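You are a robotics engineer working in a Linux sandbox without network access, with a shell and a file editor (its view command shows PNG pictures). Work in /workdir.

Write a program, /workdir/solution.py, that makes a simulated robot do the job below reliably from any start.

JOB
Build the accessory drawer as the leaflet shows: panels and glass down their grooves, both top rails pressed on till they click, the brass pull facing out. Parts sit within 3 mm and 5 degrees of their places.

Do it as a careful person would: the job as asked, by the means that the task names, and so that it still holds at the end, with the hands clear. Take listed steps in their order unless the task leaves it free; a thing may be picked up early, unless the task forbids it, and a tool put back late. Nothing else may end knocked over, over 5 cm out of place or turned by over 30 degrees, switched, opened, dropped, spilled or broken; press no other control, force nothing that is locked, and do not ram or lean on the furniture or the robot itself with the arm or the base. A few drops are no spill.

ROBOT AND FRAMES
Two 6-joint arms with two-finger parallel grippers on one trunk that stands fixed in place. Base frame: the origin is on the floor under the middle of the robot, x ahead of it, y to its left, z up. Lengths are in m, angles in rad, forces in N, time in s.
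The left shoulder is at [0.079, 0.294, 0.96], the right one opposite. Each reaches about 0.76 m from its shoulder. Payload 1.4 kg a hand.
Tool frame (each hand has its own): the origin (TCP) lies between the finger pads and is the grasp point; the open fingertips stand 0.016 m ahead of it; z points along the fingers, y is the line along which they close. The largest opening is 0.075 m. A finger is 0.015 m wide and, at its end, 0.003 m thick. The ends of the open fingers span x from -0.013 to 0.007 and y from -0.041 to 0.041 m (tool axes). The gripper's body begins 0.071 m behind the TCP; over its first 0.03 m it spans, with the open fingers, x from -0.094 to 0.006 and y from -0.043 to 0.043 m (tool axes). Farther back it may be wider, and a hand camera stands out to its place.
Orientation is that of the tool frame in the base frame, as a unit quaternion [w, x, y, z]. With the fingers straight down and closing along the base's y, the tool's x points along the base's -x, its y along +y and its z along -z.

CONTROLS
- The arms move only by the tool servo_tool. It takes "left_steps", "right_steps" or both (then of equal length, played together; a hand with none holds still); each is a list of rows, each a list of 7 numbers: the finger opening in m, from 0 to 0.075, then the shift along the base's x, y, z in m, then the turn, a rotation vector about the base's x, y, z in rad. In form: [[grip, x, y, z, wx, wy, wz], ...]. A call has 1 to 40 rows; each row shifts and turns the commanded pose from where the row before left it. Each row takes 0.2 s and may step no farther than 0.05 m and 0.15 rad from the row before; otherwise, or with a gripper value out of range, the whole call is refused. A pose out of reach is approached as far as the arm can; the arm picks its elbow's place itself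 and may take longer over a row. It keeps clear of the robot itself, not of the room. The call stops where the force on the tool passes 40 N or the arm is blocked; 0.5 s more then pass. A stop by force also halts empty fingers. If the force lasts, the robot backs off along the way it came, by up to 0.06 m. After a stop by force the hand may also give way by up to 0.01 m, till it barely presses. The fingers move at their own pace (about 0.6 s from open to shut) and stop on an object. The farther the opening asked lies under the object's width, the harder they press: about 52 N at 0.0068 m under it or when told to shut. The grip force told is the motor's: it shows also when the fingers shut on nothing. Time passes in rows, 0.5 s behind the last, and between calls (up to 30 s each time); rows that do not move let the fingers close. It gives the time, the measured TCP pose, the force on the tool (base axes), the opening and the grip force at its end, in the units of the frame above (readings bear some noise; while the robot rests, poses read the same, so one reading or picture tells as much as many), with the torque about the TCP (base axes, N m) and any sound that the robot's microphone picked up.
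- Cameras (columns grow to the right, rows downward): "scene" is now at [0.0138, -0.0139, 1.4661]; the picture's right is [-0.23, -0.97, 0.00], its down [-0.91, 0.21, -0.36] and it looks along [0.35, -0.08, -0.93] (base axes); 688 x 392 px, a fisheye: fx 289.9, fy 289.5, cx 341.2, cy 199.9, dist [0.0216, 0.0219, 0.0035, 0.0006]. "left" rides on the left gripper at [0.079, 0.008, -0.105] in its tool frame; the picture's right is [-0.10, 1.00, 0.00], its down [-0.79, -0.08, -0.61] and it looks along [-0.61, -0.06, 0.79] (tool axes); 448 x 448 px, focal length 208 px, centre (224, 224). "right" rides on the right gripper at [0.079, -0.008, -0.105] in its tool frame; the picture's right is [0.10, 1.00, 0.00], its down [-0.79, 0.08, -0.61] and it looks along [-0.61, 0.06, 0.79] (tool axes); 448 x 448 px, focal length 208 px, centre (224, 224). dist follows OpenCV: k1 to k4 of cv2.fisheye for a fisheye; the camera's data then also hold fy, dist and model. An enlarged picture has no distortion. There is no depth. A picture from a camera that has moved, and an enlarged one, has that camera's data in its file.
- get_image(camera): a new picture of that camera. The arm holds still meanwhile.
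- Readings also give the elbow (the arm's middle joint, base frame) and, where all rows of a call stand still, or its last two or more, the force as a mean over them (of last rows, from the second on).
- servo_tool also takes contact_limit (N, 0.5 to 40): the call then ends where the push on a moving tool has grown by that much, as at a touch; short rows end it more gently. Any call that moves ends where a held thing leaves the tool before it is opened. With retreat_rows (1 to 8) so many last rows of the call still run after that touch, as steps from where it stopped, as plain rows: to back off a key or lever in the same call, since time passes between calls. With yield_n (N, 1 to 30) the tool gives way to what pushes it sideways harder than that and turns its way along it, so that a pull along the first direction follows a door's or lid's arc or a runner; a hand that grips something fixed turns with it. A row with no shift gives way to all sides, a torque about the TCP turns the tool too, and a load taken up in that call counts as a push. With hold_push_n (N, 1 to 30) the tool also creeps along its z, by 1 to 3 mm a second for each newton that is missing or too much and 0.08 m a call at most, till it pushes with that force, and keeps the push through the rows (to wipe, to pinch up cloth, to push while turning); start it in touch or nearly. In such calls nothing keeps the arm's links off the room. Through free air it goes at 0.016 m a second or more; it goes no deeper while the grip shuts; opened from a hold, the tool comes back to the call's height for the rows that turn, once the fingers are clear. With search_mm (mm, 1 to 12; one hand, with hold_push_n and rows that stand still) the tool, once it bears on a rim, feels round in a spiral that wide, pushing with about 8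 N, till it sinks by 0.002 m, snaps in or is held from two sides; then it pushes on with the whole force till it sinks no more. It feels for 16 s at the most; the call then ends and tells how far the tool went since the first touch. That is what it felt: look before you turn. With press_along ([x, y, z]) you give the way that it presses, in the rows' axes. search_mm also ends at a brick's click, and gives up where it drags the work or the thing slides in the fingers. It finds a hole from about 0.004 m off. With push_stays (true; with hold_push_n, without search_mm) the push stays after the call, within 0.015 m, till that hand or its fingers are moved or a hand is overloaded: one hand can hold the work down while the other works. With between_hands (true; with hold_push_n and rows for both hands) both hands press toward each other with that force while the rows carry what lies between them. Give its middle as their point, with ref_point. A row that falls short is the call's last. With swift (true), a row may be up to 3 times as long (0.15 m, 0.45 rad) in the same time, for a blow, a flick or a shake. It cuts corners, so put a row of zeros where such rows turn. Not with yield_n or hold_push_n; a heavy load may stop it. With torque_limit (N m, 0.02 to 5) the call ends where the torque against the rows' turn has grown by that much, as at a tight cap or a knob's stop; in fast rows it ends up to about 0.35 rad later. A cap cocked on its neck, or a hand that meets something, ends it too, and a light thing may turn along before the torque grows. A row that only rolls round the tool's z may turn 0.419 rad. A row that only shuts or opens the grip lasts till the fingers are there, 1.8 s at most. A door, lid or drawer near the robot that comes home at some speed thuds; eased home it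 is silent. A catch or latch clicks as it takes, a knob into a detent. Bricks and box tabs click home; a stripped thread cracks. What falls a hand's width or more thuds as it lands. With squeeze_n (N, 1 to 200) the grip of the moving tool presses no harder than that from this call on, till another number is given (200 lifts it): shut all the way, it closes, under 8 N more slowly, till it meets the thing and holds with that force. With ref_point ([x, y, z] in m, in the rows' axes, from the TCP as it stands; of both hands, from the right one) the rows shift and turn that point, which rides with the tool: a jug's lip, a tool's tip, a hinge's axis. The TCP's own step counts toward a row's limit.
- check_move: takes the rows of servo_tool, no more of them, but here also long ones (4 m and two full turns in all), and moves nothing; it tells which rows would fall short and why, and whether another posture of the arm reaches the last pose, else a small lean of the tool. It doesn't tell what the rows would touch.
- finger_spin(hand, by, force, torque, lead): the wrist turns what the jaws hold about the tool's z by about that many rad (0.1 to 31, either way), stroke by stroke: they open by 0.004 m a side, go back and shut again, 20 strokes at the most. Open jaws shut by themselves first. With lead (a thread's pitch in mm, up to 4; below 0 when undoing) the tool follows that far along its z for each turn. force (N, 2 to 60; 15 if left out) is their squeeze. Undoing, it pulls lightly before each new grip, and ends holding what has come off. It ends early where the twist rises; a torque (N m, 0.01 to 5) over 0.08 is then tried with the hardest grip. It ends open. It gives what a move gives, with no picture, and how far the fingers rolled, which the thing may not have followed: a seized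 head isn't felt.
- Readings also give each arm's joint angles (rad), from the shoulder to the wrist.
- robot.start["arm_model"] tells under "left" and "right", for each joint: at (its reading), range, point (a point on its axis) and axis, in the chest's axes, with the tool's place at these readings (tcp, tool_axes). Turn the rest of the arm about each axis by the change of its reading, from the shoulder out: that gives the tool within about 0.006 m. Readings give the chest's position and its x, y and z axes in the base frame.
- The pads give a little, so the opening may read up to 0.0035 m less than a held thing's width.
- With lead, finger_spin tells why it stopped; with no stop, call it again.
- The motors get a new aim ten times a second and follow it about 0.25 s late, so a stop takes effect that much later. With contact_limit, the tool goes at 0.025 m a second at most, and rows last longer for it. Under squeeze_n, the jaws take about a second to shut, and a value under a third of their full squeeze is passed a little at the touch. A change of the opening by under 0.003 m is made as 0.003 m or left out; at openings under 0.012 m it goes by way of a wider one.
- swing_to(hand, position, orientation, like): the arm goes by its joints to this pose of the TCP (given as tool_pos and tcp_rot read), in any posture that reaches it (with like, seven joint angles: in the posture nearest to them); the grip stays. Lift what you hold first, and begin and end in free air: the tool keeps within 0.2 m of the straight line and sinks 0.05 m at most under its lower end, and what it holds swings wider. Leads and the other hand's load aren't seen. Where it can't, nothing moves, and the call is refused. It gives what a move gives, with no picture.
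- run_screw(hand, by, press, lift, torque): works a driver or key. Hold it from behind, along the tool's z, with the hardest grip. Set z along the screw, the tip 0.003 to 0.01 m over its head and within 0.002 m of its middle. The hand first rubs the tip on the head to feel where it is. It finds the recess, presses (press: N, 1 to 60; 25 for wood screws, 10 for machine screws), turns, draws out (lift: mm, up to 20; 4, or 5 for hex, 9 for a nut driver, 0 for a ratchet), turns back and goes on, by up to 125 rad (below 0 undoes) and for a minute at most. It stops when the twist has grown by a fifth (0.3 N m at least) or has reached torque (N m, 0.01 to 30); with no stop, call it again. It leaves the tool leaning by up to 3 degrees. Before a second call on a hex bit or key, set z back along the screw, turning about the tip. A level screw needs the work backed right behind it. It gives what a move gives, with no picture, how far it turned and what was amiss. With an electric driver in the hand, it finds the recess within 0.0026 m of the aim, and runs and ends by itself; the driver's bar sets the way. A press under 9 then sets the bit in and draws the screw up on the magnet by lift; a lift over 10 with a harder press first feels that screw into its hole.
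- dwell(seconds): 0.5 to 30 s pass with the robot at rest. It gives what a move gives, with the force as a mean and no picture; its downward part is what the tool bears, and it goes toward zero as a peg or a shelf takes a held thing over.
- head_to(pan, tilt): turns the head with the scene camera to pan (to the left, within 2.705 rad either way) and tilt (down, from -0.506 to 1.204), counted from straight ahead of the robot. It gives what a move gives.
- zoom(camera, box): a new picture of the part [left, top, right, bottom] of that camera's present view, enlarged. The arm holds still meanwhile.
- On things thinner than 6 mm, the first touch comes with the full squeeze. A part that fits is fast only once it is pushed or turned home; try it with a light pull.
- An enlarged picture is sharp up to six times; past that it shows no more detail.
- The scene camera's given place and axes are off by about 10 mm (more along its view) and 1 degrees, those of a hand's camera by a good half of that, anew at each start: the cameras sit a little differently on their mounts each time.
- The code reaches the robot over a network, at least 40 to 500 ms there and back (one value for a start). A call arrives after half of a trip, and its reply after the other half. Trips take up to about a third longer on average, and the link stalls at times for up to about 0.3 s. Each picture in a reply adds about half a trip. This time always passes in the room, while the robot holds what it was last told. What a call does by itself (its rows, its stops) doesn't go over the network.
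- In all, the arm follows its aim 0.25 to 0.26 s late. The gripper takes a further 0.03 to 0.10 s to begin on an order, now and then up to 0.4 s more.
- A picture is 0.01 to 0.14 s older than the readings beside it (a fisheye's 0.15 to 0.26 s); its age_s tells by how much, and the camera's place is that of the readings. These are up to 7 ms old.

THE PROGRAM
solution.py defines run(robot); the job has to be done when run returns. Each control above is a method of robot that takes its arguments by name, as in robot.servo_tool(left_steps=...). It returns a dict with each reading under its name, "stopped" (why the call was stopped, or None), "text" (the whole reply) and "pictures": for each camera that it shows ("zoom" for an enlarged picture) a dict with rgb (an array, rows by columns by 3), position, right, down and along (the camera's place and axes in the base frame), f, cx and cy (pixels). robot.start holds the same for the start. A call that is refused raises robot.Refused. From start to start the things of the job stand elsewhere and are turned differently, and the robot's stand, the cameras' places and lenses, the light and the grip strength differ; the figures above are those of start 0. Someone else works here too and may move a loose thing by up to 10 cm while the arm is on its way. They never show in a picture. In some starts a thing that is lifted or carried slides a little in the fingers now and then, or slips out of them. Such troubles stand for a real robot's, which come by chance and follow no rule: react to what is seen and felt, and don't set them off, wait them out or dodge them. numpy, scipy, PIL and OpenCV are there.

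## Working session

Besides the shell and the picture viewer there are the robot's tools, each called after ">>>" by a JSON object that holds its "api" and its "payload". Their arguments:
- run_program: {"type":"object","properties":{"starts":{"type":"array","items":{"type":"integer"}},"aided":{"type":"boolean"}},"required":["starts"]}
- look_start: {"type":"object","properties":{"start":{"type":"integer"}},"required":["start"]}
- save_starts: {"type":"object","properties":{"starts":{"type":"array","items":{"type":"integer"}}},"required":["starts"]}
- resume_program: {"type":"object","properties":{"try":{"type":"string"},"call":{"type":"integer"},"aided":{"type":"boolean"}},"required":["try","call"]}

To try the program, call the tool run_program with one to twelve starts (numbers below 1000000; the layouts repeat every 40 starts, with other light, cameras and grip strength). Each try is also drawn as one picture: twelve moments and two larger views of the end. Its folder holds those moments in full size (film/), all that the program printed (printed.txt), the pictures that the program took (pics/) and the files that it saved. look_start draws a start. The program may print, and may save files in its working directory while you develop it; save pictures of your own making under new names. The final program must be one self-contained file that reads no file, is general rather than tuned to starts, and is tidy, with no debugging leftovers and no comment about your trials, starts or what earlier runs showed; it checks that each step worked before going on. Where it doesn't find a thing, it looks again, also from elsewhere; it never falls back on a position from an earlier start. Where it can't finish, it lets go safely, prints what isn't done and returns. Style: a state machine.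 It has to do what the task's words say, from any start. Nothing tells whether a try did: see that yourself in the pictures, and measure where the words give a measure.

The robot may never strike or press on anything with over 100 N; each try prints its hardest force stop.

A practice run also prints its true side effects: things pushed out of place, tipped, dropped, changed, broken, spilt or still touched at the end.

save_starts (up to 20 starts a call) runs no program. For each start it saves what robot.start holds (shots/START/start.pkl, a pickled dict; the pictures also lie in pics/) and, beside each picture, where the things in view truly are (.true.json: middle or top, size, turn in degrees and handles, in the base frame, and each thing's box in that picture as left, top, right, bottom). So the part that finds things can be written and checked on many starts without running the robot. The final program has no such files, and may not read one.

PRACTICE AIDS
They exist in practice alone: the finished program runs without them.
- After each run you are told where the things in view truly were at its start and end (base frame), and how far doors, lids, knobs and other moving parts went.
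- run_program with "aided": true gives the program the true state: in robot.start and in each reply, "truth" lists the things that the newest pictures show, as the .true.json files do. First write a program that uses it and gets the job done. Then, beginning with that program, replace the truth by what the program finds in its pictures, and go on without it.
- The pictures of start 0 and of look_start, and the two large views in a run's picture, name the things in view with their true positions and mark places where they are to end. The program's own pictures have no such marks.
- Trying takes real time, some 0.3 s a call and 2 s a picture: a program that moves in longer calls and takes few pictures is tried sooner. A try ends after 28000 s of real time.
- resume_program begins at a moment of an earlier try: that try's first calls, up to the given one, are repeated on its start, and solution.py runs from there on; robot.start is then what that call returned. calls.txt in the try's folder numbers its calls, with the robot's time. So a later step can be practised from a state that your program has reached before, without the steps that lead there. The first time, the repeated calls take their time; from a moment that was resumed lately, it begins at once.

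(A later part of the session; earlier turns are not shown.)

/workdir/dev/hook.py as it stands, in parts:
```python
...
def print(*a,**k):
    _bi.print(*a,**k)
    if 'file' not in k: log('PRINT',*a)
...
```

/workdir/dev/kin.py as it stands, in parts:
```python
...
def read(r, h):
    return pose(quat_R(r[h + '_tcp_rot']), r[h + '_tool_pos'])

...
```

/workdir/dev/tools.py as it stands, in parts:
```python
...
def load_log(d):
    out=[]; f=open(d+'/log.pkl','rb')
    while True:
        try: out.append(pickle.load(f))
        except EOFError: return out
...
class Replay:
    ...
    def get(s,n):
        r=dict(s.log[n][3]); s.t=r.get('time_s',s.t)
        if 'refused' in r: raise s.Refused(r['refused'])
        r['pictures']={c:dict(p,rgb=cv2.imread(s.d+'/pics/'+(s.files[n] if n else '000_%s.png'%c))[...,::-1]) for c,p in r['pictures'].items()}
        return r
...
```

View /tmp/a.png

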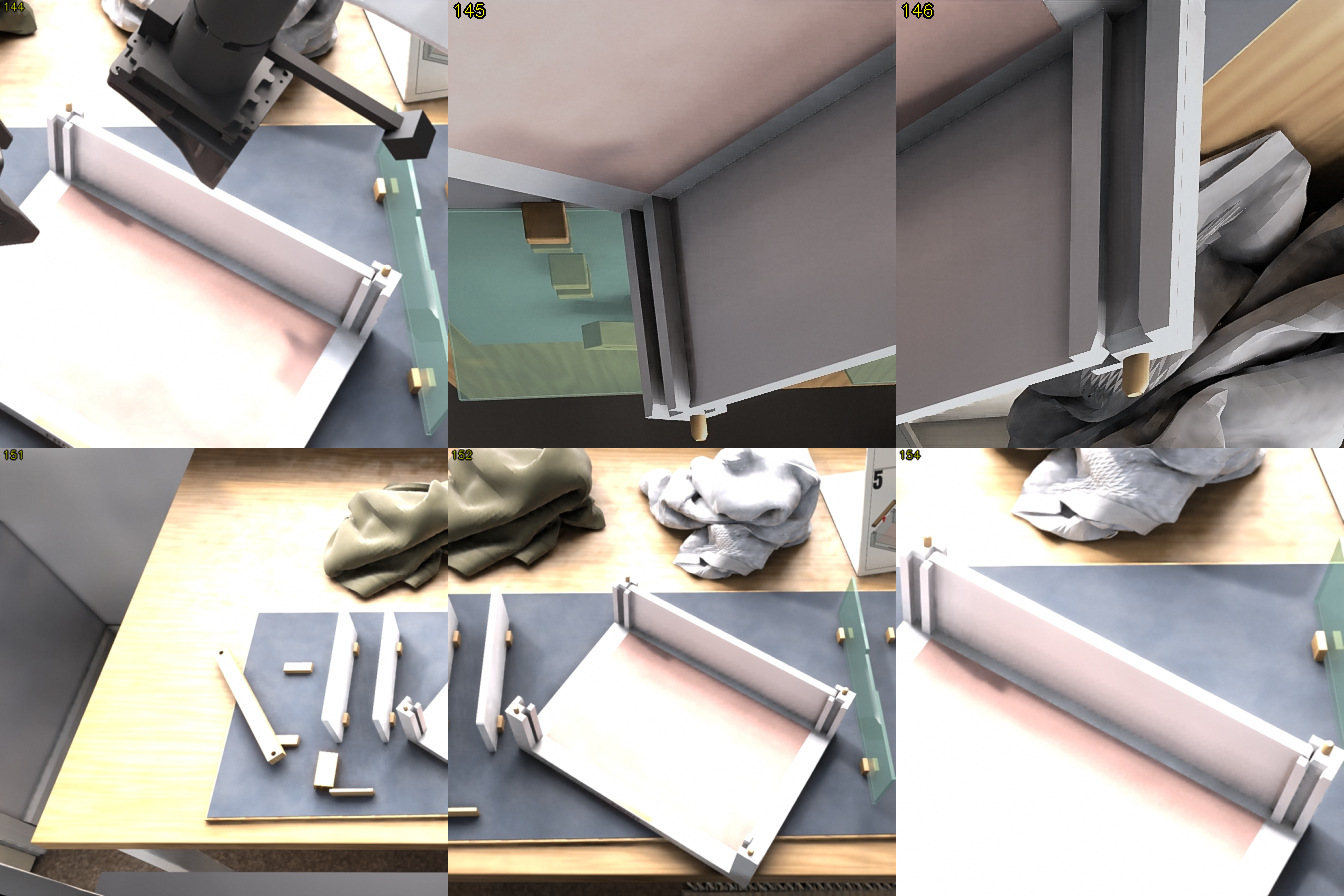

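```bash
cd /workdir && sed -n 1,300p src/b_vision.py
```

```text
# ---------------------------------------------------------------- fitting edge models

def to_pixels(lens, points):
    """Pixel centres of points given in a camera's frame."""
    x, y, z = np.moveaxis(points, -1, 0)
    if lens.get('model') == 'fisheye':
        radius = np.hypot(x, y) + 1e-12
        angle = np.arctan2(radius, z)
        scale = angle * np.polyval([*lens['dist'][::-1], 1], angle ** 2) / radius
    else:
        scale = 1 / np.maximum(z, 1e-3)
    return np.stack([lens['cx'] - 0.5 + lens['f'] * x * scale,
                     lens['cy'] - 0.5 + lens.get('fy', lens['f']) * y * scale], -1)


def told_pose(picture):
    u, _, v = np.linalg.svd(np.c_[picture['right'], picture['down'], picture['along']])
    return pose(u @ v, picture['position'])


def sample(image, pixels):
    pixels = pixels.astype(np.float32)
    return cv2.remap(image, pixels[..., 0], pixels[..., 1], cv2.INTER_LINEAR, borderMode=cv2.BORDER_REPLICATE)


def tinge(colours, tint):
    return np.tanh(colours @ tint / (colours.sum(-1) + 30) / 3)


def ray_hits(eye, points, planes, reach=1.0, shrink=0.3 * MM):
    """Whether the rays from the eye through the points enter a block before `reach`."""
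    hit = np.zeros(len(points), bool)
    rays = (points - eye).T.astype(np.float32)
    for faces in planes:
        rate = faces[:, :3].astype(np.float32) @ rays + np.float32(1e-12)
        at = -(faces[:, :3] @ eye + faces[:, 3] + shrink).astype(np.float32)[:, None] / rate
        enter = np.where(rate < 0, at, 0).max(0)
        hit |= enter < np.minimum(np.where(rate > 0, at, reach).min(0), reach)
    return hit


class View:
    """One picture and the camera that took it."""

    def __init__(self, picture, camera):
        self.lens = picture
        self.camera = camera
        self.image = cv2.GaussianBlur(np.asarray(picture['rgb'], np.float32), (0, 0), 0.8)
        self.size = np.array(self.image.shape[1::-1])
        self.slopes = [cv2.Scharr(self.image, -1, dx, 1 - dx) / 32 for dx in (1, 0)]
        lit = self.image[::3, ::3].max(2) < 250
        self.grain = 0.5 + 2 * np.median(np.r_[norm(self.slopes[0][::3, ::3])[lit], 0.5])

    def project(self, points):
        local = apply(inv(self.camera.world), points)
        return to_pixels(self.lens, local), local[..., 2]

    def frames(self, pixels, depth):
        return (depth > 0.03) & (pixels > 3).all(-1) & (pixels < self.size - 4).all(-1)

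    def blocks_in_sight(self, bodies):
        found = [np.zeros((0, 6, 4))]
        for body in bodies:
            pixels, depth = self.project(body.blocks)
            outside = (pixels < 0).all(1).any(1) | (pixels > self.size).all(1).any(1) | (depth < 0).all(1)
            found.append(body.planes[~outside])
        return np.concatenate(found)

    def shows(self, points, bodies):
        """Which of the points are in the picture and not hidden by the bodies."""
        seen = self.frames(*self.project(points))
        seen[seen] = ~ray_hits(self.camera.world[:3, 3], points[seen], self.blocks_in_sight(bodies))
        return seen

    def edge_points(self, body, scenery, step, most):
        """Visible points on a body's edges: place, pixel, normal in the picture."""
        frame = body.world
        points = apply(frame, body.shape.points)
        pixels, depth = self.project(points)
        along = self.project(points + body.shape.tangents @ frame[:3, :3].T * MM)[0] - pixels
        density = np.minimum(norm(along) / step, 1) * self.frames(pixels, depth)
        keep = body.shape.rank < density * min(1, 2 * most / (density.sum() + 1))
        keep[keep] = self.shows(points[keep], [b for b in scenery if b is not body and not b.shape.clear] + [body])
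        along = along[keep] / norm(along[keep])[:, None]
        return points[keep], pixels[keep], along[:, ::-1] * [-1, 1]

    def edges_near(self, body, pixels, normals, reach, count):
        """Offsets along each normal at which the picture has an edge, and how well each suits."""
        steps = np.arange(-np.ceil(reach.max()) - 3, np.ceil(reach.max()) + 4)
        tangents = normals[:, ::-1] * [1, -1]
        line = pixels[:, None] + normals[:, None] * steps[:, None]
        gx, gy = (sum(sample(slope, line + k * tangents[:, None]) for k in (-2, 0, 2)) / 3 for slope in self.slopes)
        nx, ny = normals.T.astype(np.float32)[..., None, None]
        across, lengthwise = norm(gx * nx + gy * ny), norm(gx * ny - gy * nx)[:, 3:-3]
        before, peak, after = across[:, 2:-4], across[:, 3:-3], across[:, 4:-2]
        weight = peak ** 2 / (peak ** 2 + self.grain ** 2 + 6 * lengthwise ** 2)
        weight *= (peak >= before) & (peak > after) & (weight > 0.3) & (abs(steps[3:-3]) <= reach[:, None])
        if body.shape.tint is not None:
            colour = sample(self.image, line)
            tint = colour @ body.shape.tint / (colour.sum(2) + 30)
            inward = self.covers(body, pixels + 3 * normals) * 1.0 - self.covers(body, pixels - 3 * normals)
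            suits = 0.65 + 0.55 * np.tanh((tint[:, 6:] - tint[:, :-6]) * inward[:, None])
            weight = weight * np.maximum(suits, 0.1 if body.shape.clear else 0.55)
        offset = steps[3:-3] + 0.5 * (before - after) / np.minimum(before - 2 * peak + after, -1e-3)
        best = np.argsort(-weight, 1)[:, :count]
        return np.take_along_axis(offset, best, 1), np.take_along_axis(weight, best, 1)

    @cached_property
    def nearest_edges(self):
        """For eight directions and for every pixel, the nearest edge pixel that faces that way."""
        gx, gy = self.slopes
        doubled = (gx * gx - gy * gy + 2j * gx * gy).sum(2)
        way = 20 * np.sqrt(doubled)
        edges = cv2.Canny(way.real.astype(np.int16), way.imag.astype(np.int16), 25 * self.grain, 50 * self.grain, L2gradient=True) > 0
        facing = np.angle(cv2.blur(doubled.real, (3, 3)) + 1j * cv2.blur(doubled.imag, (3, 3)))
        maps = []
        for k in range(8):
            mask = edges & (np.cos(facing - np.float32(k * np.pi / 4)) > 0.8)
            labels = cv2.distanceTransformWithLabels(np.uint8(~mask), cv2.DIST_L2, 5, labelType=cv2.DIST_LABEL_PIXEL)[1]
            labels[[0, -1]] = labels[:, [0, -1]] = 0
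            maps.append(np.complex64(np.r_[1e4, np.argwhere(mask) @ [1j, 1]])[labels])
        return np.array(maps)

    def to_edge(self, spots, facing):
        """The way from each spot to the nearest edge that faces as given; pixels are complex numbers here."""
        x, y = (np.clip(part + 0.5, 0, size - 1).astype(int) for part, size in zip((spots.real, spots.imag), self.size))
        return self.nearest_edges[facing, y, x] - spots

    def colours(self, body, scale):
        """What the picture shows along the body's ribs, if these are drawn in toward its middle."""
        return sample(self.image, self.project(apply(body.world, scale * body.shape.hull[None]))[0])

    def covers(self, body, pixels):
        lens, frame = self.lens, self.camera.world
        rays = np.c_[(pixels + 0.5 - [lens['cx'], lens['cy']]) / lens['f'], np.ones(len(pixels))]
        return ray_hits(frame[:3, 3], apply(frame, rays), body.planes, 5.0, 0.0)


class Fit:
    """Moves uncertain poses until the edges of the bodies lie on those in the views.

    A guess is a change of all unknown poses, counted in their standard deviations.
    """
    TRUST = 0.15

    def __init__(self, views, bodies, unknowns, scenery):
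        self.views, self.bodies, self.unknowns, self.scenery = views, bodies, unknowns, scenery
        self.roots = [np.linalg.cholesky(u.prior_cov) for u in unknowns]
        self.size = 6 * len(unknowns)
        self.random = np.random.default_rng(0)
        self.labels = np.zeros((0, 2), int)
        self.matched = np.zeros(0)

    @property
    def moved(self):
        return np.concatenate([np.linalg.solve(root, to_twist(inv(u.prior) @ u.local))
                               for u, root in zip(self.unknowns, self.roots)])

    def move(self, guess):
        for unknown, root, own in zip(self.unknowns, self.roots, guess.reshape(-1, 6)):
            unknown.local = unknown.prior @ from_twist(root @ own)

    def support(self, bodies=None, views=None):
        """Share of the edge points that found an edge."""
        chosen = (np.isin(self.labels[:, 0], [self.views.index(view) for view in views or self.views])
                  & np.isin(self.labels[:, 1], [self.bodies.index(body) for body in bodies or self.bodies]))
        return self.matched[chosen].sum() / (chosen.sum() + 3)

    def merit(self):
        return self.support() - 0.001 * (self.moved ** 2).sum()

    def refine(self, *widths):
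        for width in (*widths, 0.0, 0.0):
            self.improve(width)
        return self

    def search(self, enough=0.9):
        """Settle on the nearest good fit; if it leaves much unexplained, try farther ones."""
        merit, best = self.refine(1.0, 0.25).merit(), self.moved
        if merit > enough:
            return self
        self.move(np.zeros(self.size))
        for width in (1.0, 0.5, 0.5):
            before = merit
            for guess in self.leaps(width):
                self.move(guess)
                if self.refine(0.25, 0.08).merit() > merit:
                    merit, best = self.merit(), self.moved
            self.move(best)
            if merit > enough or (width < 1 and merit < before + 0.02):
                break
        return self.refine()

    def slope(self, view, body, points, directions):
        """How far the points go along these directions in the picture for each part of a guess."""
        frame = view.camera.world
        local = apply(inv(frame), points)
        zoom = view.lens['f'] / local[:, 2]
        rate = np.c_[directions, -(directions * local[:, :2]).sum(1) / local[:, 2]] * zoom[:, None] @ frame[:3, :3].T
        columns = []
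        for unknown, root in zip(self.unknowns, self.roots):
            sign = body.rides_on(unknown) * 1.0 - view.camera.rides_on(unknown)
            pull = rate @ unknown.world[:3, :3]
            columns.append(sign * np.c_[np.cross(apply(inv(unknown.world), points), pull), pull] @ root)
        return np.hstack(columns), np.hypot(0.7, 0.2 * MM * zoom)

    def gather(self, step, most, columns_of):
        """For all edge points: their slope across the edge, their slack, and the given columns."""
        found = {}
        for (v, view), (b, body) in product(enumerate(self.views), enumerate(self.bodies)):
            points, pixels, normals = view.edge_points(body, self.scenery, step, most)
            if len(points):
                slope, slack = self.slope(view, body, points, normals)
                found[v, b] = (slope, slack, *columns_of(view, body, points, pixels, normals, norm(slope), slack))
        self.labels = np.repeat(list(found), [len(rows[0]) for rows in found.values()], 0).reshape(-1, 2)
        self.matched = np.zeros(len(self.labels))
        return [np.concatenate(column).astype(np.float32) for column in zip(*found.values())]

    def scatter(self, count):
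        return self.random.normal(size=(count, self.size)) * self.random.uniform(0.4, 1.5, (count, 1))

    def pulled(self, guesses, slope, grip, miss):
        """The guesses after one step toward edges that hold each point with `grip` and lie `miss` away."""
        exact = slope.astype(float)
        products = (exact[:, :, None] * exact[:, None]).reshape(len(slope), -1)
        stiffness = self.TRUST * (grip @ products).reshape(-1, self.size, self.size) + np.eye(self.size)
        force = self.TRUST * (grip * miss) @ exact - guesses
        return guesses + np.linalg.solve(stiffness, force[..., None])[..., 0], stiffness

    def best_of(self, guesses, scores, count):
        return guesses[np.argsort((guesses ** 2).sum(1) - 4 * self.TRUST * scores)[:count]]

    def improve(self, width):
        """Look for edges across the model's edges, `width` standard deviations wide, and move onto them."""
        def columns_of(view, body, points, pixels, normals, sway, slack):
            return view.edges_near(body, pixels, normals, np.minimum(3 * width * sway + 4 * slack, 150), 6 if width else 2)

        columns = self.gather(*((7, 150) if width else (4, 400)), columns_of)
        if not columns:
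            return
        slope, slack, offset, weight = columns
        offset, weight = offset.T[:, None].copy(), weight.T[:, None].copy()
        start = self.moved

        def closeness(guesses, blur, rows=slice(None)):
            scale = np.hypot(slack[rows], np.float32(blur * width) * norm(slope[rows]))
            miss = offset[..., rows] - (guesses - start).astype(np.float32) @ slope[rows].T
            return 1 / (1 + (miss / scale) ** 2), miss, scale

        def scores(guesses, blur, stride=1):
            rows = slice(None, None, stride)
            return (weight[..., rows] * closeness(guesses, blur, rows)[0]).max(0).sum(1) * stride

        guesses = start[None]
        if width:
            tries = start + width * self.scatter(3000)
            guesses = np.vstack([guesses, self.best_of(tries, scores(tries, 0.15, len(slope) // 200 + 1), 60)])
        for blur, count in ((0.2, 61), (0.15, 61), (0.1, 40), (0.07, 24), (0.05, 16), (0.03, 12), (0.02, 8), (0.01, 1)):
            close, miss, scale = closeness(guesses, blur)
            grip = weight * (close / scale) ** 2 + 1e-12
            guesses, stiffness = self.pulled(guesses, slope, grip.sum(0), (grip * miss).sum(0) / grip.sum(0))
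            guesses = self.best_of(guesses, scores(guesses, blur), count)
        self.matched = ((abs(closeness(guesses, 0)[1]) < 1.6 * slack) & (weight > 0.15)).any(0)[0]
        self.move(guesses[0])
        cov = inv(stiffness[0])
        for k, (unknown, root) in enumerate(zip(self.unknowns, self.roots)):
            unknown.cov = root @ cov[6 * k:6 * k + 6, 6 * k:6 * k + 6] @ root.T

    def leaps(self, width):
        """A few unlike guesses, from all that the doubts allow, that bring the model near edges of its own direction."""
        def columns_of(view, body, points, pixels, normals, sway, slack):
            ways = [self.slope(view, body, points, np.tile(axis, (len(points), 1)))[0] for axis in np.eye(2)]
            return pixels, normals, np.stack(ways, 1)

        start = self.moved
        columns = self.gather(9, 110 // len(self.views), columns_of)
        if not columns:
            return []
        slope, slack, pixels, normals, ways = columns
        facing = np.round(np.arctan2(normals[:, 1], normals[:, 0]) * 8 / np.pi).astype(int) % 8
        shares = [self.labels[:, 0] == v for v in range(len(self.views))]
        pixels, normals = pixels @ np.complex64([1, 1j]), normals @ np.complex64([1, -1j])
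        ways = ways.reshape(-1, self.size).T

        def closeness(guesses, blur):
            spots = pixels + ((guesses - start).astype(np.float32) @ ways).view(np.complex64)
            gaps = np.hstack([view.to_edge(spots[:, own], facing[own]) for view, own in zip(self.views, shares)])
            scale = np.hypot(1.5 * slack, np.float32(blur * width) * norm(slope))
            return 1 / (1 + (gaps.real ** 2 + gaps.imag ** 2) / scale ** 2), gaps, scale

        def best(guesses, blur, count):
            scores = np.concatenate([closeness(some, blur)[0].sum(1) for some in np.array_split(guesses, 8)])
            return self.best_of(guesses, 4 * scores, count)

        def unlike(guesses, count):
            shifts, kept = guesses @ (slope / slack[:, None]).T, []
            while len(guesses) and len(kept) < count:
                kept.append(guesses[0])
                far = ((shifts - shifts[0]) ** 2).mean(1) > 9
                guesses, shifts = guesses[far], shifts[far]
```

```bash
cd /workdir && for f in runs/02[0-9]_*/dbg.txt; do echo $(basename $(dirname $f)) $(awk '/LOOK_ROUND/{exit} /best drawer/{print $5}' $f); done | awk '{print $0, $3-$4}' | sort -k2 -n | head -8;  for f in runs/02[0-9]_*/dbg.txt; do echo $(basename $(dirname $f)) $(awk '/LOOK_ROUND/{exit} /best drawer/{print $5}' $f); done | awk '{d=$3-$4; if(d<0)d=-d; print d,$0}' | sort -n | head -8
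```

```text
029_start81 0.61 0.57 0.53 0.04
020_start19 0.69 0.62 0.63 0.80 0.91 0.86 -0.01
028_start72 0.70 0.68 0.72 -0.04
022_start7 0.75 0.65 0.71 -0.06
029_start84 0.77 0.71 0.76 -0.05
023_start47 0.78 0.68 0.72 -0.04
024_start66 0.80 0.71 0.77 -0.06
027_start66 0.80 0.72 0.77 -0.05
0.01 020_start19 0.69 0.62 0.63 0.80 0.91 0.86
0.01 029_start86 0.91 0.77 0.76 0.85 0.65 0.60
0.03 027_start60 0.91 0.72 0.69
0.04 020_start18 0.91 0.88 0.84
0.04 023_start47 0.78 0.68 0.72
0.04 024_start64 0.88 0.66 0.62
0.04 025_start0 0.87 0.87 0.83
0.04 025_start17 0.94 0.82 0.78
```

```bash
cd /workdir && awk '/TASK second top rail/{f=1} /TASK brass/{if(f&&/drawer floor/)exit} f' runs/029_start80/dbg.txt | cut -c1-170 | grep -v -E "best (drawer|brass|first|glass|back|second side)" | head -150
```

```text
TASK second top rail left to board take (8.3 3.9 12.3 | y25.0 p35.0 r180.0) goal (-410.0 45.0 5.9 | y-90.0 p0.0 r0.0) ()
353 472s APPROACH
   355 obsn l[-1.2 -0.3 -1.3|-4.4 4.4 -0.2] M 72 T 86 d[-0.1 0.1 -0.3|-0.1 -0.1 0.9]
356 502s DESCEND
   358 obs l[-1.0 -0.3 -1.1|-5.6 3.5 0.4] M 74 T 94 d[0.3 -0.0 -0.0|0.6 -0.0 0.2]
   360 obs l[-0.9 -0.4 -1.1|-5.3 4.1 1.0] M 73 T 82 d[-0.1 0.1 -0.1|0.9 -0.1 -0.4]
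   362 obs l[-0.9 -0.4 -1.1|-5.2 4.4 1.2] M 73 T 76 d[0.3 0.2 0.8|0.0 0.3 0.3]
362 509s GRASP
   grip 0.0212
363 512s LIFT
   366 obs l[-1.2 -0.5 -1.2|-5.5 2.6 1.5] M 80/82 T 86/89 d[-0.1 0.9 0.2|-0.3 -0.1 -0.1]
366 514s CARRY
   369 obs l[-0.5 -1.8 -1.6|-6.7 -1.7 1.1] M 75/84 T 75/92 d[-0.2 -0.5 -0.2|0.1 0.3 -0.8]
369 520s LAY_DOWN
371 526s RELEASE
   grip 0.0371
374 531s LOOK_ROUND
   379 best second top rail 0.97 (587.8 412.3 754.8 | y179.9 p0.1 r0.1)
380 535s PLAN
TASK second top rail left to drawer floor take (10.7 -0.0 11.7 | y-0.0 p42.0 r180.0) goal (-139.0 0.0 94.0 | y-90.0 p0.0 r0.0) ()
380 535s APPROACH
   382 obs l[-0.4 -1.5 -1.7|-6.5 -0.3 -0.6] M 79 T 90 d[-0.2 0.2 -0.0|0.3 -0.2 1.0]
383 547s DESCEND
   385 obs l[-0.5 -1.4 -1.7|-7.2 -0.2 0.0] M 75 T 89 d[-0.9 0.0 0.1|-0.1 -0.0 -0.0]
   387 obsn l[-0.5 -1.3 -1.7|-7.0 -0.4 0.4] M 68 T 80 d[-0.5 -0.1 0.1|0.4 0.0 -0.1]
387 551s GRASP
   grip 0.0209
388 555s LIFT
   391 obs l[-0.6 -1.3 -1.7|-6.7 -0.8 0.1] M 84/84 T 89/92 d[0.1 -0.3 0.0|-0.1 0.2 -0.6]
391 557s CARRY
   394 obs l[-1.1 -1.0 -1.4|-6.0 4.0 0.7] M 83/89 T 86/96 d[0.1 0.1 -0.0|0.3 -0.2 0.5]
394 564s WATCH
   lookout (565.3 -133.4 943.0 | y-105.0 p63.0 r-180.0)
   397 obs r[-3.0 -0.8 4.8|6.0 -9.5 -8.3] M 73
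397 573s ALIGN
   400 obs r[-3.1 -0.7 4.9|6.1 -9.4 -8.0] M 86/76/84 T 96/92/86 d[-0.3 -0.1 -0.0|-0.5 -0.5 -0.8]
      OFF [-1.3 -3.9 45.  -1.3 -2.9 44.2] roll -0.7 lead [0. 0. 0.] inhand [-0.2 -0.4 -0.0|0.0 -0.5 -1.2]
   404 obs r[-3.1 -0.7 4.9|6.0 -9.4 -8.0] M 84/79/90 T 92/96/93 d[0.0 -0.1 0.0|0.1 -0.1 -0.2]
      OFF [ 0.2 -0.7 19.7  0.2 -0.7 18.8] roll -0.3 lead [-0. -1. -1.] inhand [-0.1 -0.5 -0.0|0.1 -0.6 -1.4]
   408 obs r[-3.1 -0.7 4.9|5.9 -9.5 -7.8] M 86/80/89 T 89/97/93 d[0.0 0.0 0.2|0.4 -0.6 0.4]
      OFF [ 0.9  0.1 13.3  0.9  0.2 13.8] roll 0.1 lead [ 1. -1. -1.] inhand [-0.1 -0.4 0.2|0.5 -1.2 -0.9]
   412 obs r[-3.2 -0.7 4.9|5.8 -9.7 -7.7] M 85/80/88 T 95/97/93 d[0.0 -0.1 -0.2|-0.2 0.5 -0.6]
      OFF [ 0.2  0.  12.6  0.2 -0.2 13. ] roll 0.2 lead [ 1. -1. -1.] inhand [-0.0 -0.5 -0.0|0.3 -0.7 -1.5]
412 582s ENTER
   416 obs r[-3.2 -0.7 4.9|5.8 -9.8 -7.5] M 82/81/89 T 96/96/95 d[0.0 0.0 0.1|-0.0 0.1 0.2]
      OFF [-0.5 -0.4  3.9 -0.5 -0.5  4. ] roll 0.2 lead [ 0. -1. -4.] inhand [-0.0 -0.5 0.1|0.3 -0.6 -1.3]
416 584s LOWER
   420 obs r[-3.2 -0.7 4.9|5.8 -10.0 -7.4] M 87/81/90 T 94/97/97 d[0.2 0.0 -0.1|-0.6 -0.2 0.3]
      OFF [-0.6 -0.   1.6 -0.6 -0.3  1.3] roll 0.2 lead [-0. -1. -9.] inhand [0.1 -0.5 0.1|0.3 -0.8 -0.9]
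420 587s PRESS
   push 14 [ 0.83  1.18 10.71] (625.4 106.7 850.9 | y133.8 p42.2 r-179.8)
   push 1 [-2.76  1.57  5.4 ] (625.6 106.5 851.7 | y133.8 p42.2 r-179.8)
   push 22 [-2.75  2.62 15.66] (626.1 106.4 849.8 | y133.8 p42.8 r-179.8)
   push 1 [-8.29  3.63  7.58] (626.1 106.4 850.7 | y133.8 p42.9 r-179.6)
   push 30 [-7.13  4.26 17.55] (626.6 106.2 848.6 | y134.0 p43.2 r-179.4)
   push 1 [-9.18  4.3  10.09] (626.8 106.0 850.8 | y134.0 p43.2 r-179.3)
426 604s RELEASE
   grip 0.0371
429 609s CHECK
   432 obs r[-3.3 -0.7 4.9|5.8 -9.9 -7.3] M 80/80/91 T 96/97/98 d[-0.0 -1.8 -0.1|0.1 0.0 1.0]
      OFF [ 0.1  0.2  1.4  0.1 -0.1  1.3] roll -0.0 lead [0. 0. 0.] inhand [-0.2 -1.6 -0.0|3.0 -0.4 -37.3]
PRINT check: the second top rail has not clicked home
432 609s RECOVER
   grip 0.0371
434 613s LOOK_ROUND
   440 best second top rail 0.96 (641.9 98.2 842.2 | y134.8 p0.5 r0.1)
   441 best second top rail 0.43 (334.8 -303.5 754.1 | y102.3 p0.9 r40.1)
   442 best second top rail 0.66 (208.9 190.0 752.2 | y90.1 p0.3 r-13.4)
   443 best second top rail 0.67 (357.5 -313.8 753.7 | y89.8 p-0.5 r48.8)
   444 best second top rail 0.64 (465.7 78.5 758.4 | y45.8 p-1.7 r29.6)
445 624s PLAN
TASK second top rail left to drawer floor take (25.7 -0.0 11.7 | y-0.0 p42.0 r180.0) goal (-139.0 0.0 94.0 | y-90.0 p0.0 r0.0) ()
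445 624s APPROACH
   447 obs l[-1.3 -1.3 -1.1|-6.3 2.6 0.3] M 82 T 90 d[1.6 0.9 0.5|-1.6 2.9 -0.4]
448 640s DESCEND
   450 obs l[-1.0 -1.5 -1.0|-6.3 2.9 2.6] M 81 T 94 d[-2.2 -0.6 -0.3|1.3 -1.4 1.1]
   452 obs l[-0.9 -1.3 -1.2|-6.5 3.4 2.1] M 83 T 97 d[-0.1 -0.3 0.0|0.4 -0.1 0.2]
452 645s GRASP
   grip 0.0212
453 648s WATCH
   lookout (566.3 -133.8 943.0 | y-105.0 p63.0 r-180.0)
   456 obs r[-3.2 -0.8 4.7|5.8 -8.3 -6.9] M 73
456 655s ALIGN
   459 obs r[-3.2 -0.7 4.8|5.9 -8.5 -6.7] M 85/77/86 T 96/96/97 d[-0.5 -0.1 0.2|-0.0 -1.7 0.1]
      OFF [-0.2 -0.3  2.4 -0.2  0.5  0.9] roll -0.2 lead [-1.  3.  0.] inhand [-0.5 -0.0 0.2|0.6 -1.7 0.8]
459 655s LOWER
459 655s PRESS
   push 14 [0.92 0.91 8.96] (615.5 116.4 850.1 | y133.6 p42.0 r179.8)
   push 1 [-1.76  1.4   5.82] (615.6 116.3 850.5 | y133.6 p42.0 r179.8)
   push 22 [-2.79  2.6  15.89] (616.2 116.2 848.4 | y133.7 p42.6 r179.9)
   push 1 [-6.43  2.77  8.16] (616.1 116.3 849.9 | y133.7 p42.6 r-179.9)
   push 30 [-7.47  4.55 17.62] (617.1 116.5 847.6 | y134.2 p43.4 r-179.2)
   push 1 [-10.93   4.67   9.78] (617.3 116.4 849.4 | y134.2 p43.5 r-179.2)
465 673s RELEASE
   grip 0.0371
468 678s CHECK
   471 obs r[-3.2 -0.7 4.8|5.7 -9.4 -7.2] M 86/80/87 T 96/97/98 d[-0.1 -2.7 -0.1|0.1 -0.1 0.7]
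      OFF [ 0.1  0.1  1.4  0.1 -0.3  1.4] roll -0.1 lead [0. 0. 0.] inhand [-0.7 -0.6 -0.4|0.7 -1.8 -27.0]
PRINT check: the second top rail has not clicked home
471 678s RECOVER
   grip 0.0371
473 682s LOOK_ROUND
   479 best second top rail 0.98 (643.3 97.8 842.2 | y134.7 p0.4 r0.0)
   480 best second top rail 0.39 (334.4 -298.8 753.6 | y100.4 p-0.3 r34.9)
   481 best second top rail 0.60 (208.6 189.9 753.4 | y90.3 p-0.9 r-13.4)
   482 best second top rail 0.58 (331.5 -323.1 753.0 | y88.7 p3.2 r-22.1)
   483 best second top rail 0.23 (276.7 -460.8 753.8 | y94.9 p-1.5 r3.2)
484 693s PLAN
TASK second top rail left to drawer floor take (25.7 -0.0 11.7 | y-0.0 p42.0 r180.0) goal (-139.0 0.0 94.0 | y-90.0 p0.0 r0.0) ()
484 693s APPROACH
   486 obs l[-1.2 -1.3 -1.1|-5.5 2.9 1.7] M 87 T 94 d[-0.7 -0.2 0.2|1.7 1.8 2.5]
487 708s DESCEND
   489 obs l[-1.2 -1.4 -1.1|-6.3 3.2 1.6] M 83 T 94 d[0.0 -0.1 -0.1|0.6 0.0 -0.2]
   491 obs l[-1.0 -1.2 -1.1|-6.5 2.8 1.9] M 79 T 97 d[-0.1 0.3 0.0|-1.1 0.1 -0.7]
491 713s GRASP
   grip 0.0209
492 715s WATCH
   lookout (567.5 -134.5 943.0 | y-105.0 p63.0 r-180.0)
   495 obs r[-3.1 -0.7 5.0|5.8 -9.0 -7.4] M 74
495 722s ALIGN
   498 obs r[-3.1 -0.8 5.0|5.6 -9.5 -7.9] M 86/82/87 T 95/97/98 d[0.4 -0.3 0.2|-1.0 -2.0 -0.7]
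      OFF [-0.   0.2  1.4 -0.  -0.5  1.5] roll -0.2 lead [0. 1. 3.] inhand [0.4 0.1 0.2|-2.0 -2.0 -1.1]
498 722s LOWER
498 722s PRESS
   push 14 [-0.01  1.24  8.85] (615.7 117.8 851.5 | y133.0 p41.7 r179.7)
   push 1 [-4.49  1.69  5.66] (615.7 117.8 851.9 | y133.0 p41.7 r179.7)
   push 22 [-3.97  2.81 15.05] (616.0 117.7 850.2 | y133.1 p42.2 r179.7)
   push 1 [-8.27  3.22  7.68] (616.4 117.6 851.3 | y133.2 p42.4 r179.9)
   push 30 [-7.83  3.96 18.  ] (616.9 117.8 849.1 | y133.3 p42.6 r-180.0)
   push 1 [-9.75  4.11 10.16] (616.9 117.4 851.0 | y133.2 p42.8 r-180.0)
504 740s RELEASE
   grip 0.0371
506 744s CHECK
   509 obs r[-3.2 -0.7 4.9|5.5 -9.5 -7.7] M 87/80/89 T 95/97/98 d[-0.0 -2.2 -0.1|0.1 0.0 1.1]
      OFF [ 0.1  0.2  1.4  0.1 -0.2  1.4] roll -0.1 lead [0. 0. 0.] inhand [-0.3 0.5 0.2|-4.1 -2.5 -17.3]
PRINT check: the second top rail has not clicked home
509 744s RECOVER
   grip 0.0371
511 748s LOOK_ROUND
   517 best second top rail 0.98 (643.6 96.7 842.7 | y134.4 p0.5 r0.0)
   518 best second top rail 0.39 (338.2 -303.4 757.1 | y100.4 p-0.5 r42.6)
   519 best second top rail 0.63 (208.9 189.7 752.4 | y90.1 p0.2 r-13.4)
   520 best second top rail 0.78 (356.7 -317.0 755.4 | y90.0 p-0.9 r64.9)
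   521 best second top rail 0.23 (276.7 -460.8 753.7 | y94.9 p-1.5 r3.2)
522 759s PLAN
TASK second top rail left to drawer floor take (25.7 -0.0 11.7 | y-0.0 p42.0 r180.0) goal (-139.0 0.0 94.0 | y-90.0 p0.0 r0.0) ()
522 759s APPROACH
   524 obs l[-1.1 -1.2 -1.1|-5.8 3.9 1.1] M 87 T 94 d[-0.8 -0.7 0.2|2.5 0.1 3.0]
525 774s DESCEND
   527 obs l[-1.1 -1.1 -1.2|-6.1 3.9 0.8] M 85 T 97 d[-0.2 0.1 0.0|0.0 0.1 -0.5]
```

```bash
cd /workdir; awk '/^525 /{f=1} f' runs/029_start80/dbg.txt | cut -c1-150 | grep -E "TASK|push|OFF|PRINT|grip|heard|click" | head -50; python3 - <<'E'
exec(open('dev/tools.py').read())
L=load_log('runs/029_start80')
for e in L[421:427]:
    print(e[0],e[1],{k:v for k,v in e[2].items() if 'steps' not in k}); 
print(L[425][3]['text'][:1500])
print([ (e[0],e[3].get('heard')) for e in L if e[3].get('heard')])
E
```

```text
   grip 0.0212
      OFF [-0.1  0.8  2.1 -0.1 -0.2  1.6] roll -0.2 lead [-0.  2.  1.] inhand [1.1 0.4 0.2|-1.3 -1.0 2.2]
   push 14 [0.67 1.1  8.77] (617.3 116.6 848.2 | y131.7 p41.6 r178.2)
   push 1 [-4.62  1.87  5.44] (617.4 116.4 848.6 | y131.8 p41.7 r178.4)
   push 22 [-4.03  2.99 15.48] (617.9 116.6 846.9 | y132.1 p42.5 r178.8)
   push 1 [-8.5   3.72  7.93] (618.0 116.4 848.4 | y132.1 p42.5 r178.8)
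   push 30 [-7.81  4.19 16.48] (632.4 109.0 845.3 | y129.5 p46.8 r176.8)
   push 1 [-7.48  3.92  8.37] (632.5 109.6 846.9 | y129.4 p46.8 r176.7)
   grip 0.0371
PRINT check: the second top rail or its place is not where it should be
   grip 0.0371
TASK second top rail left to drawer floor take (-39.7 -4.5 11.7 | y-155.0 p42.0 r-180.0) goal (-139.0 0.0 94.0 | y90.0 p0.0 r0.0) ()
   grip 0.0
PRINT grasp: the fingers did not shut squarely on the second top rail
   grip 0.0371
TASK second top rail left to drawer floor take (-39.7 -4.5 11.7 | y-155.0 p42.0 r-180.0) goal (-139.0 0.0 94.0 | y90.0 p0.0 r0.0) ()
   grip 0.0
PRINT grasp: the fingers did not shut squarely on the second top rail
   grip 0.0371
TASK second top rail left to drawer floor take (-40.7 0.0 11.7 | y180.0 p42.0 r180.0) goal (-139.0 0.0 94.0 | y90.0 p0.0 r0.0) ()
   grip 0.0209
      OFF [ 0.1 -0.2  0.2  0.1  0.2  0.7] roll 0.1 lead [-0. -0.  2.] inhand [-0.4 0.2 0.1|0.8 1.5 -0.2]
   push 14 [2.41 0.86 9.27] (623.5 118.1 849.8 | y130.9 p42.0 r179.8)
   push 1 [0.04 1.12 5.78] (623.6 118.0 850.3 | y130.9 p42.0 r179.8)
   push 22 [-1.85  2.88 15.28] (624.0 118.0 848.5 | y130.9 p42.8 r179.6)
   push 1 [-7.11  3.16  8.  ] (624.0 118.1 849.5 | y130.9 p42.8 r179.6)
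   push 30 [-7.    3.84 17.84] (624.7 118.1 847.3 | y130.9 p43.2 r179.9)
   push 1 [-8.72  3.46 10.57] (624.8 117.7 849.3 | y130.8 p43.2 r179.7)
   grip 0.0371
      OFF [ 0.1 -0.2  0.3  0.1  0.1  0.9] roll 0.0 lead [0. 0. 0.] inhand [0.1 -0.1 -0.1|4.8 2.1 -15.3]
TASK brass pull left to drawer floor take (3.9 -0.0 16.0 | y-0.0 p14.0 r180.0) goal (0.0 -105.9 75.8 | y0.0 p0.0 r0.0) ()
   grip 0.0238
      OFF [-1.8 -0.2 46.5 -1.8 -0.7 46.8] roll 0.4 lead [0. 0. 0.] inhand [-0.5 -0.5 -0.5|1.1 0.3 -0.8]
      OFF [-1.7 -0.3 46.4 -1.7 -0.9 46.6] roll 0.4 lead [0. 0. 0.] inhand [-0.5 -0.4 -0.6|1.1 0.4 -0.8]
      OFF [-0.1  0.2 20.9 -0.1  0.2 20.7] roll 0.1 lead [ 0. -0. -1.] inhand [-0.4 -0.4 -0.6|0.9 0.4 -1.0]
      OFF [0.2 0.4 6.5 0.2 0.6 6.4] roll 0.4 lead [-0.  0. -2.] inhand [-0.5 -0.3 -0.4|0.6 0.4 -1.2]
      OFF [-0.   0.3  0.6 -0.   0.6  0.5] roll 0.4 lead [-0. -0. -7.] inhand [-0.7 -0.3 -0.1|-0.3 0.4 -1.7]
   grip 0.04
      OFF [0.2 0.4 0.2 0.2 0.4 0.1] roll 2.5 lead [0. 0. 0.] inhand [2.4 -0.6 -0.6|1.2 -1.2 -54.7]
PRINT The drawer is built.
421 servo_tool {'hold_push_n': 14, 'press_along': [0, 0, -1]}
422 servo_tool {'hold_push_n': 1, 'press_along': [0, 0, -1]}
423 servo_tool {'hold_push_n': 22, 'press_along': [0, 0, -1]}
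424 servo_tool {'hold_push_n': 1, 'press_along': [0, 0, -1]}
425 servo_tool {'hold_push_n': 30, 'press_along': [0, 0, -1]}
426 servo_tool {'hold_push_n': 1, 'press_along': [0, 0, -1]}
time_s: 600.5
left_tool_pos: [0.6266, 0.1062, 0.8486]
left_tcp_rot: [0.337, 0.365, 0.855, -0.148]
left_contact_force: [-11.2, 4.9, 20.2]
left_mean force: [-7.13, 4.26, 17.55]
left_wrist_torque: [0.56, 0.32, 0.07]
left_opening: 0.0209
left_grip_force: 51.8
left_joint angles: [0.257, 0.958, 0.0, 1.07, 0.443, 1.197, -0.419]
left_elbow: [0.288, 0.2401, 1.1119]
right_tool_pos: [0.5605, -0.1233, 0.9461]
right_tcp_rot: [0.438, -0.535, 0.668, 0.275]
right_contact_force: [-0.6, -0.2, 0.3]
right_mean force: [-1.33, 0.07, 0.21]
right_wrist_torque: [-0.03, 0.01, -0.03]
right_opening: 0.0749
right_grip_force: 0.1
right_joint angles: [0.127, 0.583, 0.0, 1.477, 0.377, 0.656, -0.864]
right_elbow: [0.224, -0.2789, 1.1799]
left joints allow a turn about the tool's z of: [1.571, -2.443]
chest position: [-0.0009, 0.0001, 0.9601]
chest axes: [[1.0, 0.0, 0.0008], [0.0, 1.0, -0.0001], [-0.0008, 0.0001, 1.0]]
head pan, tilt: [0.002, 1.061]
[(340, 'snap'), (594, 'snap')]
```

```bash
cd /workdir && for f in runs/02[0-9]_*/dbg.txt; do awk -v n=$(basename $(dirname $f)) '/TASK/{t=$0} / PRESS/{last=0;p=1} /push (14|22|30)/{last=$2; F=$0} / RELEASE/{if(p){match(t,/ p-?[0-9.]+/); print last, substr(t,RSTART,RLENGTH), n}; p=0}' $f; done | awk '{c[$1" "$2]++; if($1==30)print} END{for(k in c)print k,c[k]}' | sort -n | tr '\n' ';'
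```

```text
14 p0.0 22;14 p14.0 8;14 p21.0 6;14 p28.0 3;14 p35.0 2;14 p7.0 19;22 p-7.0 1;22 p0.0 13;22 p14.0 15;22 p21.0 5;22 p28.0 7;22 p35.0 3;22 p7.0 13;30  p14.0 020_start23;30  p14.0 024_start58;30  p21.0 029_start87;30  p28.0 028_start69;30  p28.0 028_start71;30  p28.0 028_start75;30  p28.0 029_start86;30  p35.0 020_start27;30  p35.0 021_start32;30  p35.0 022_start8;30  p42.0 029_start80;30  p42.0 029_start80;30  p42.0 029_start80;30  p42.0 029_start80;30  p42.0 029_start80;30  p7.0 022_start3;30  p7.0 028_start68;30 p14.0 2;30 p21.0 1;30 p28.0 4;30 p35.0 3;30 p42.0 5;30 p7.0 2;
```

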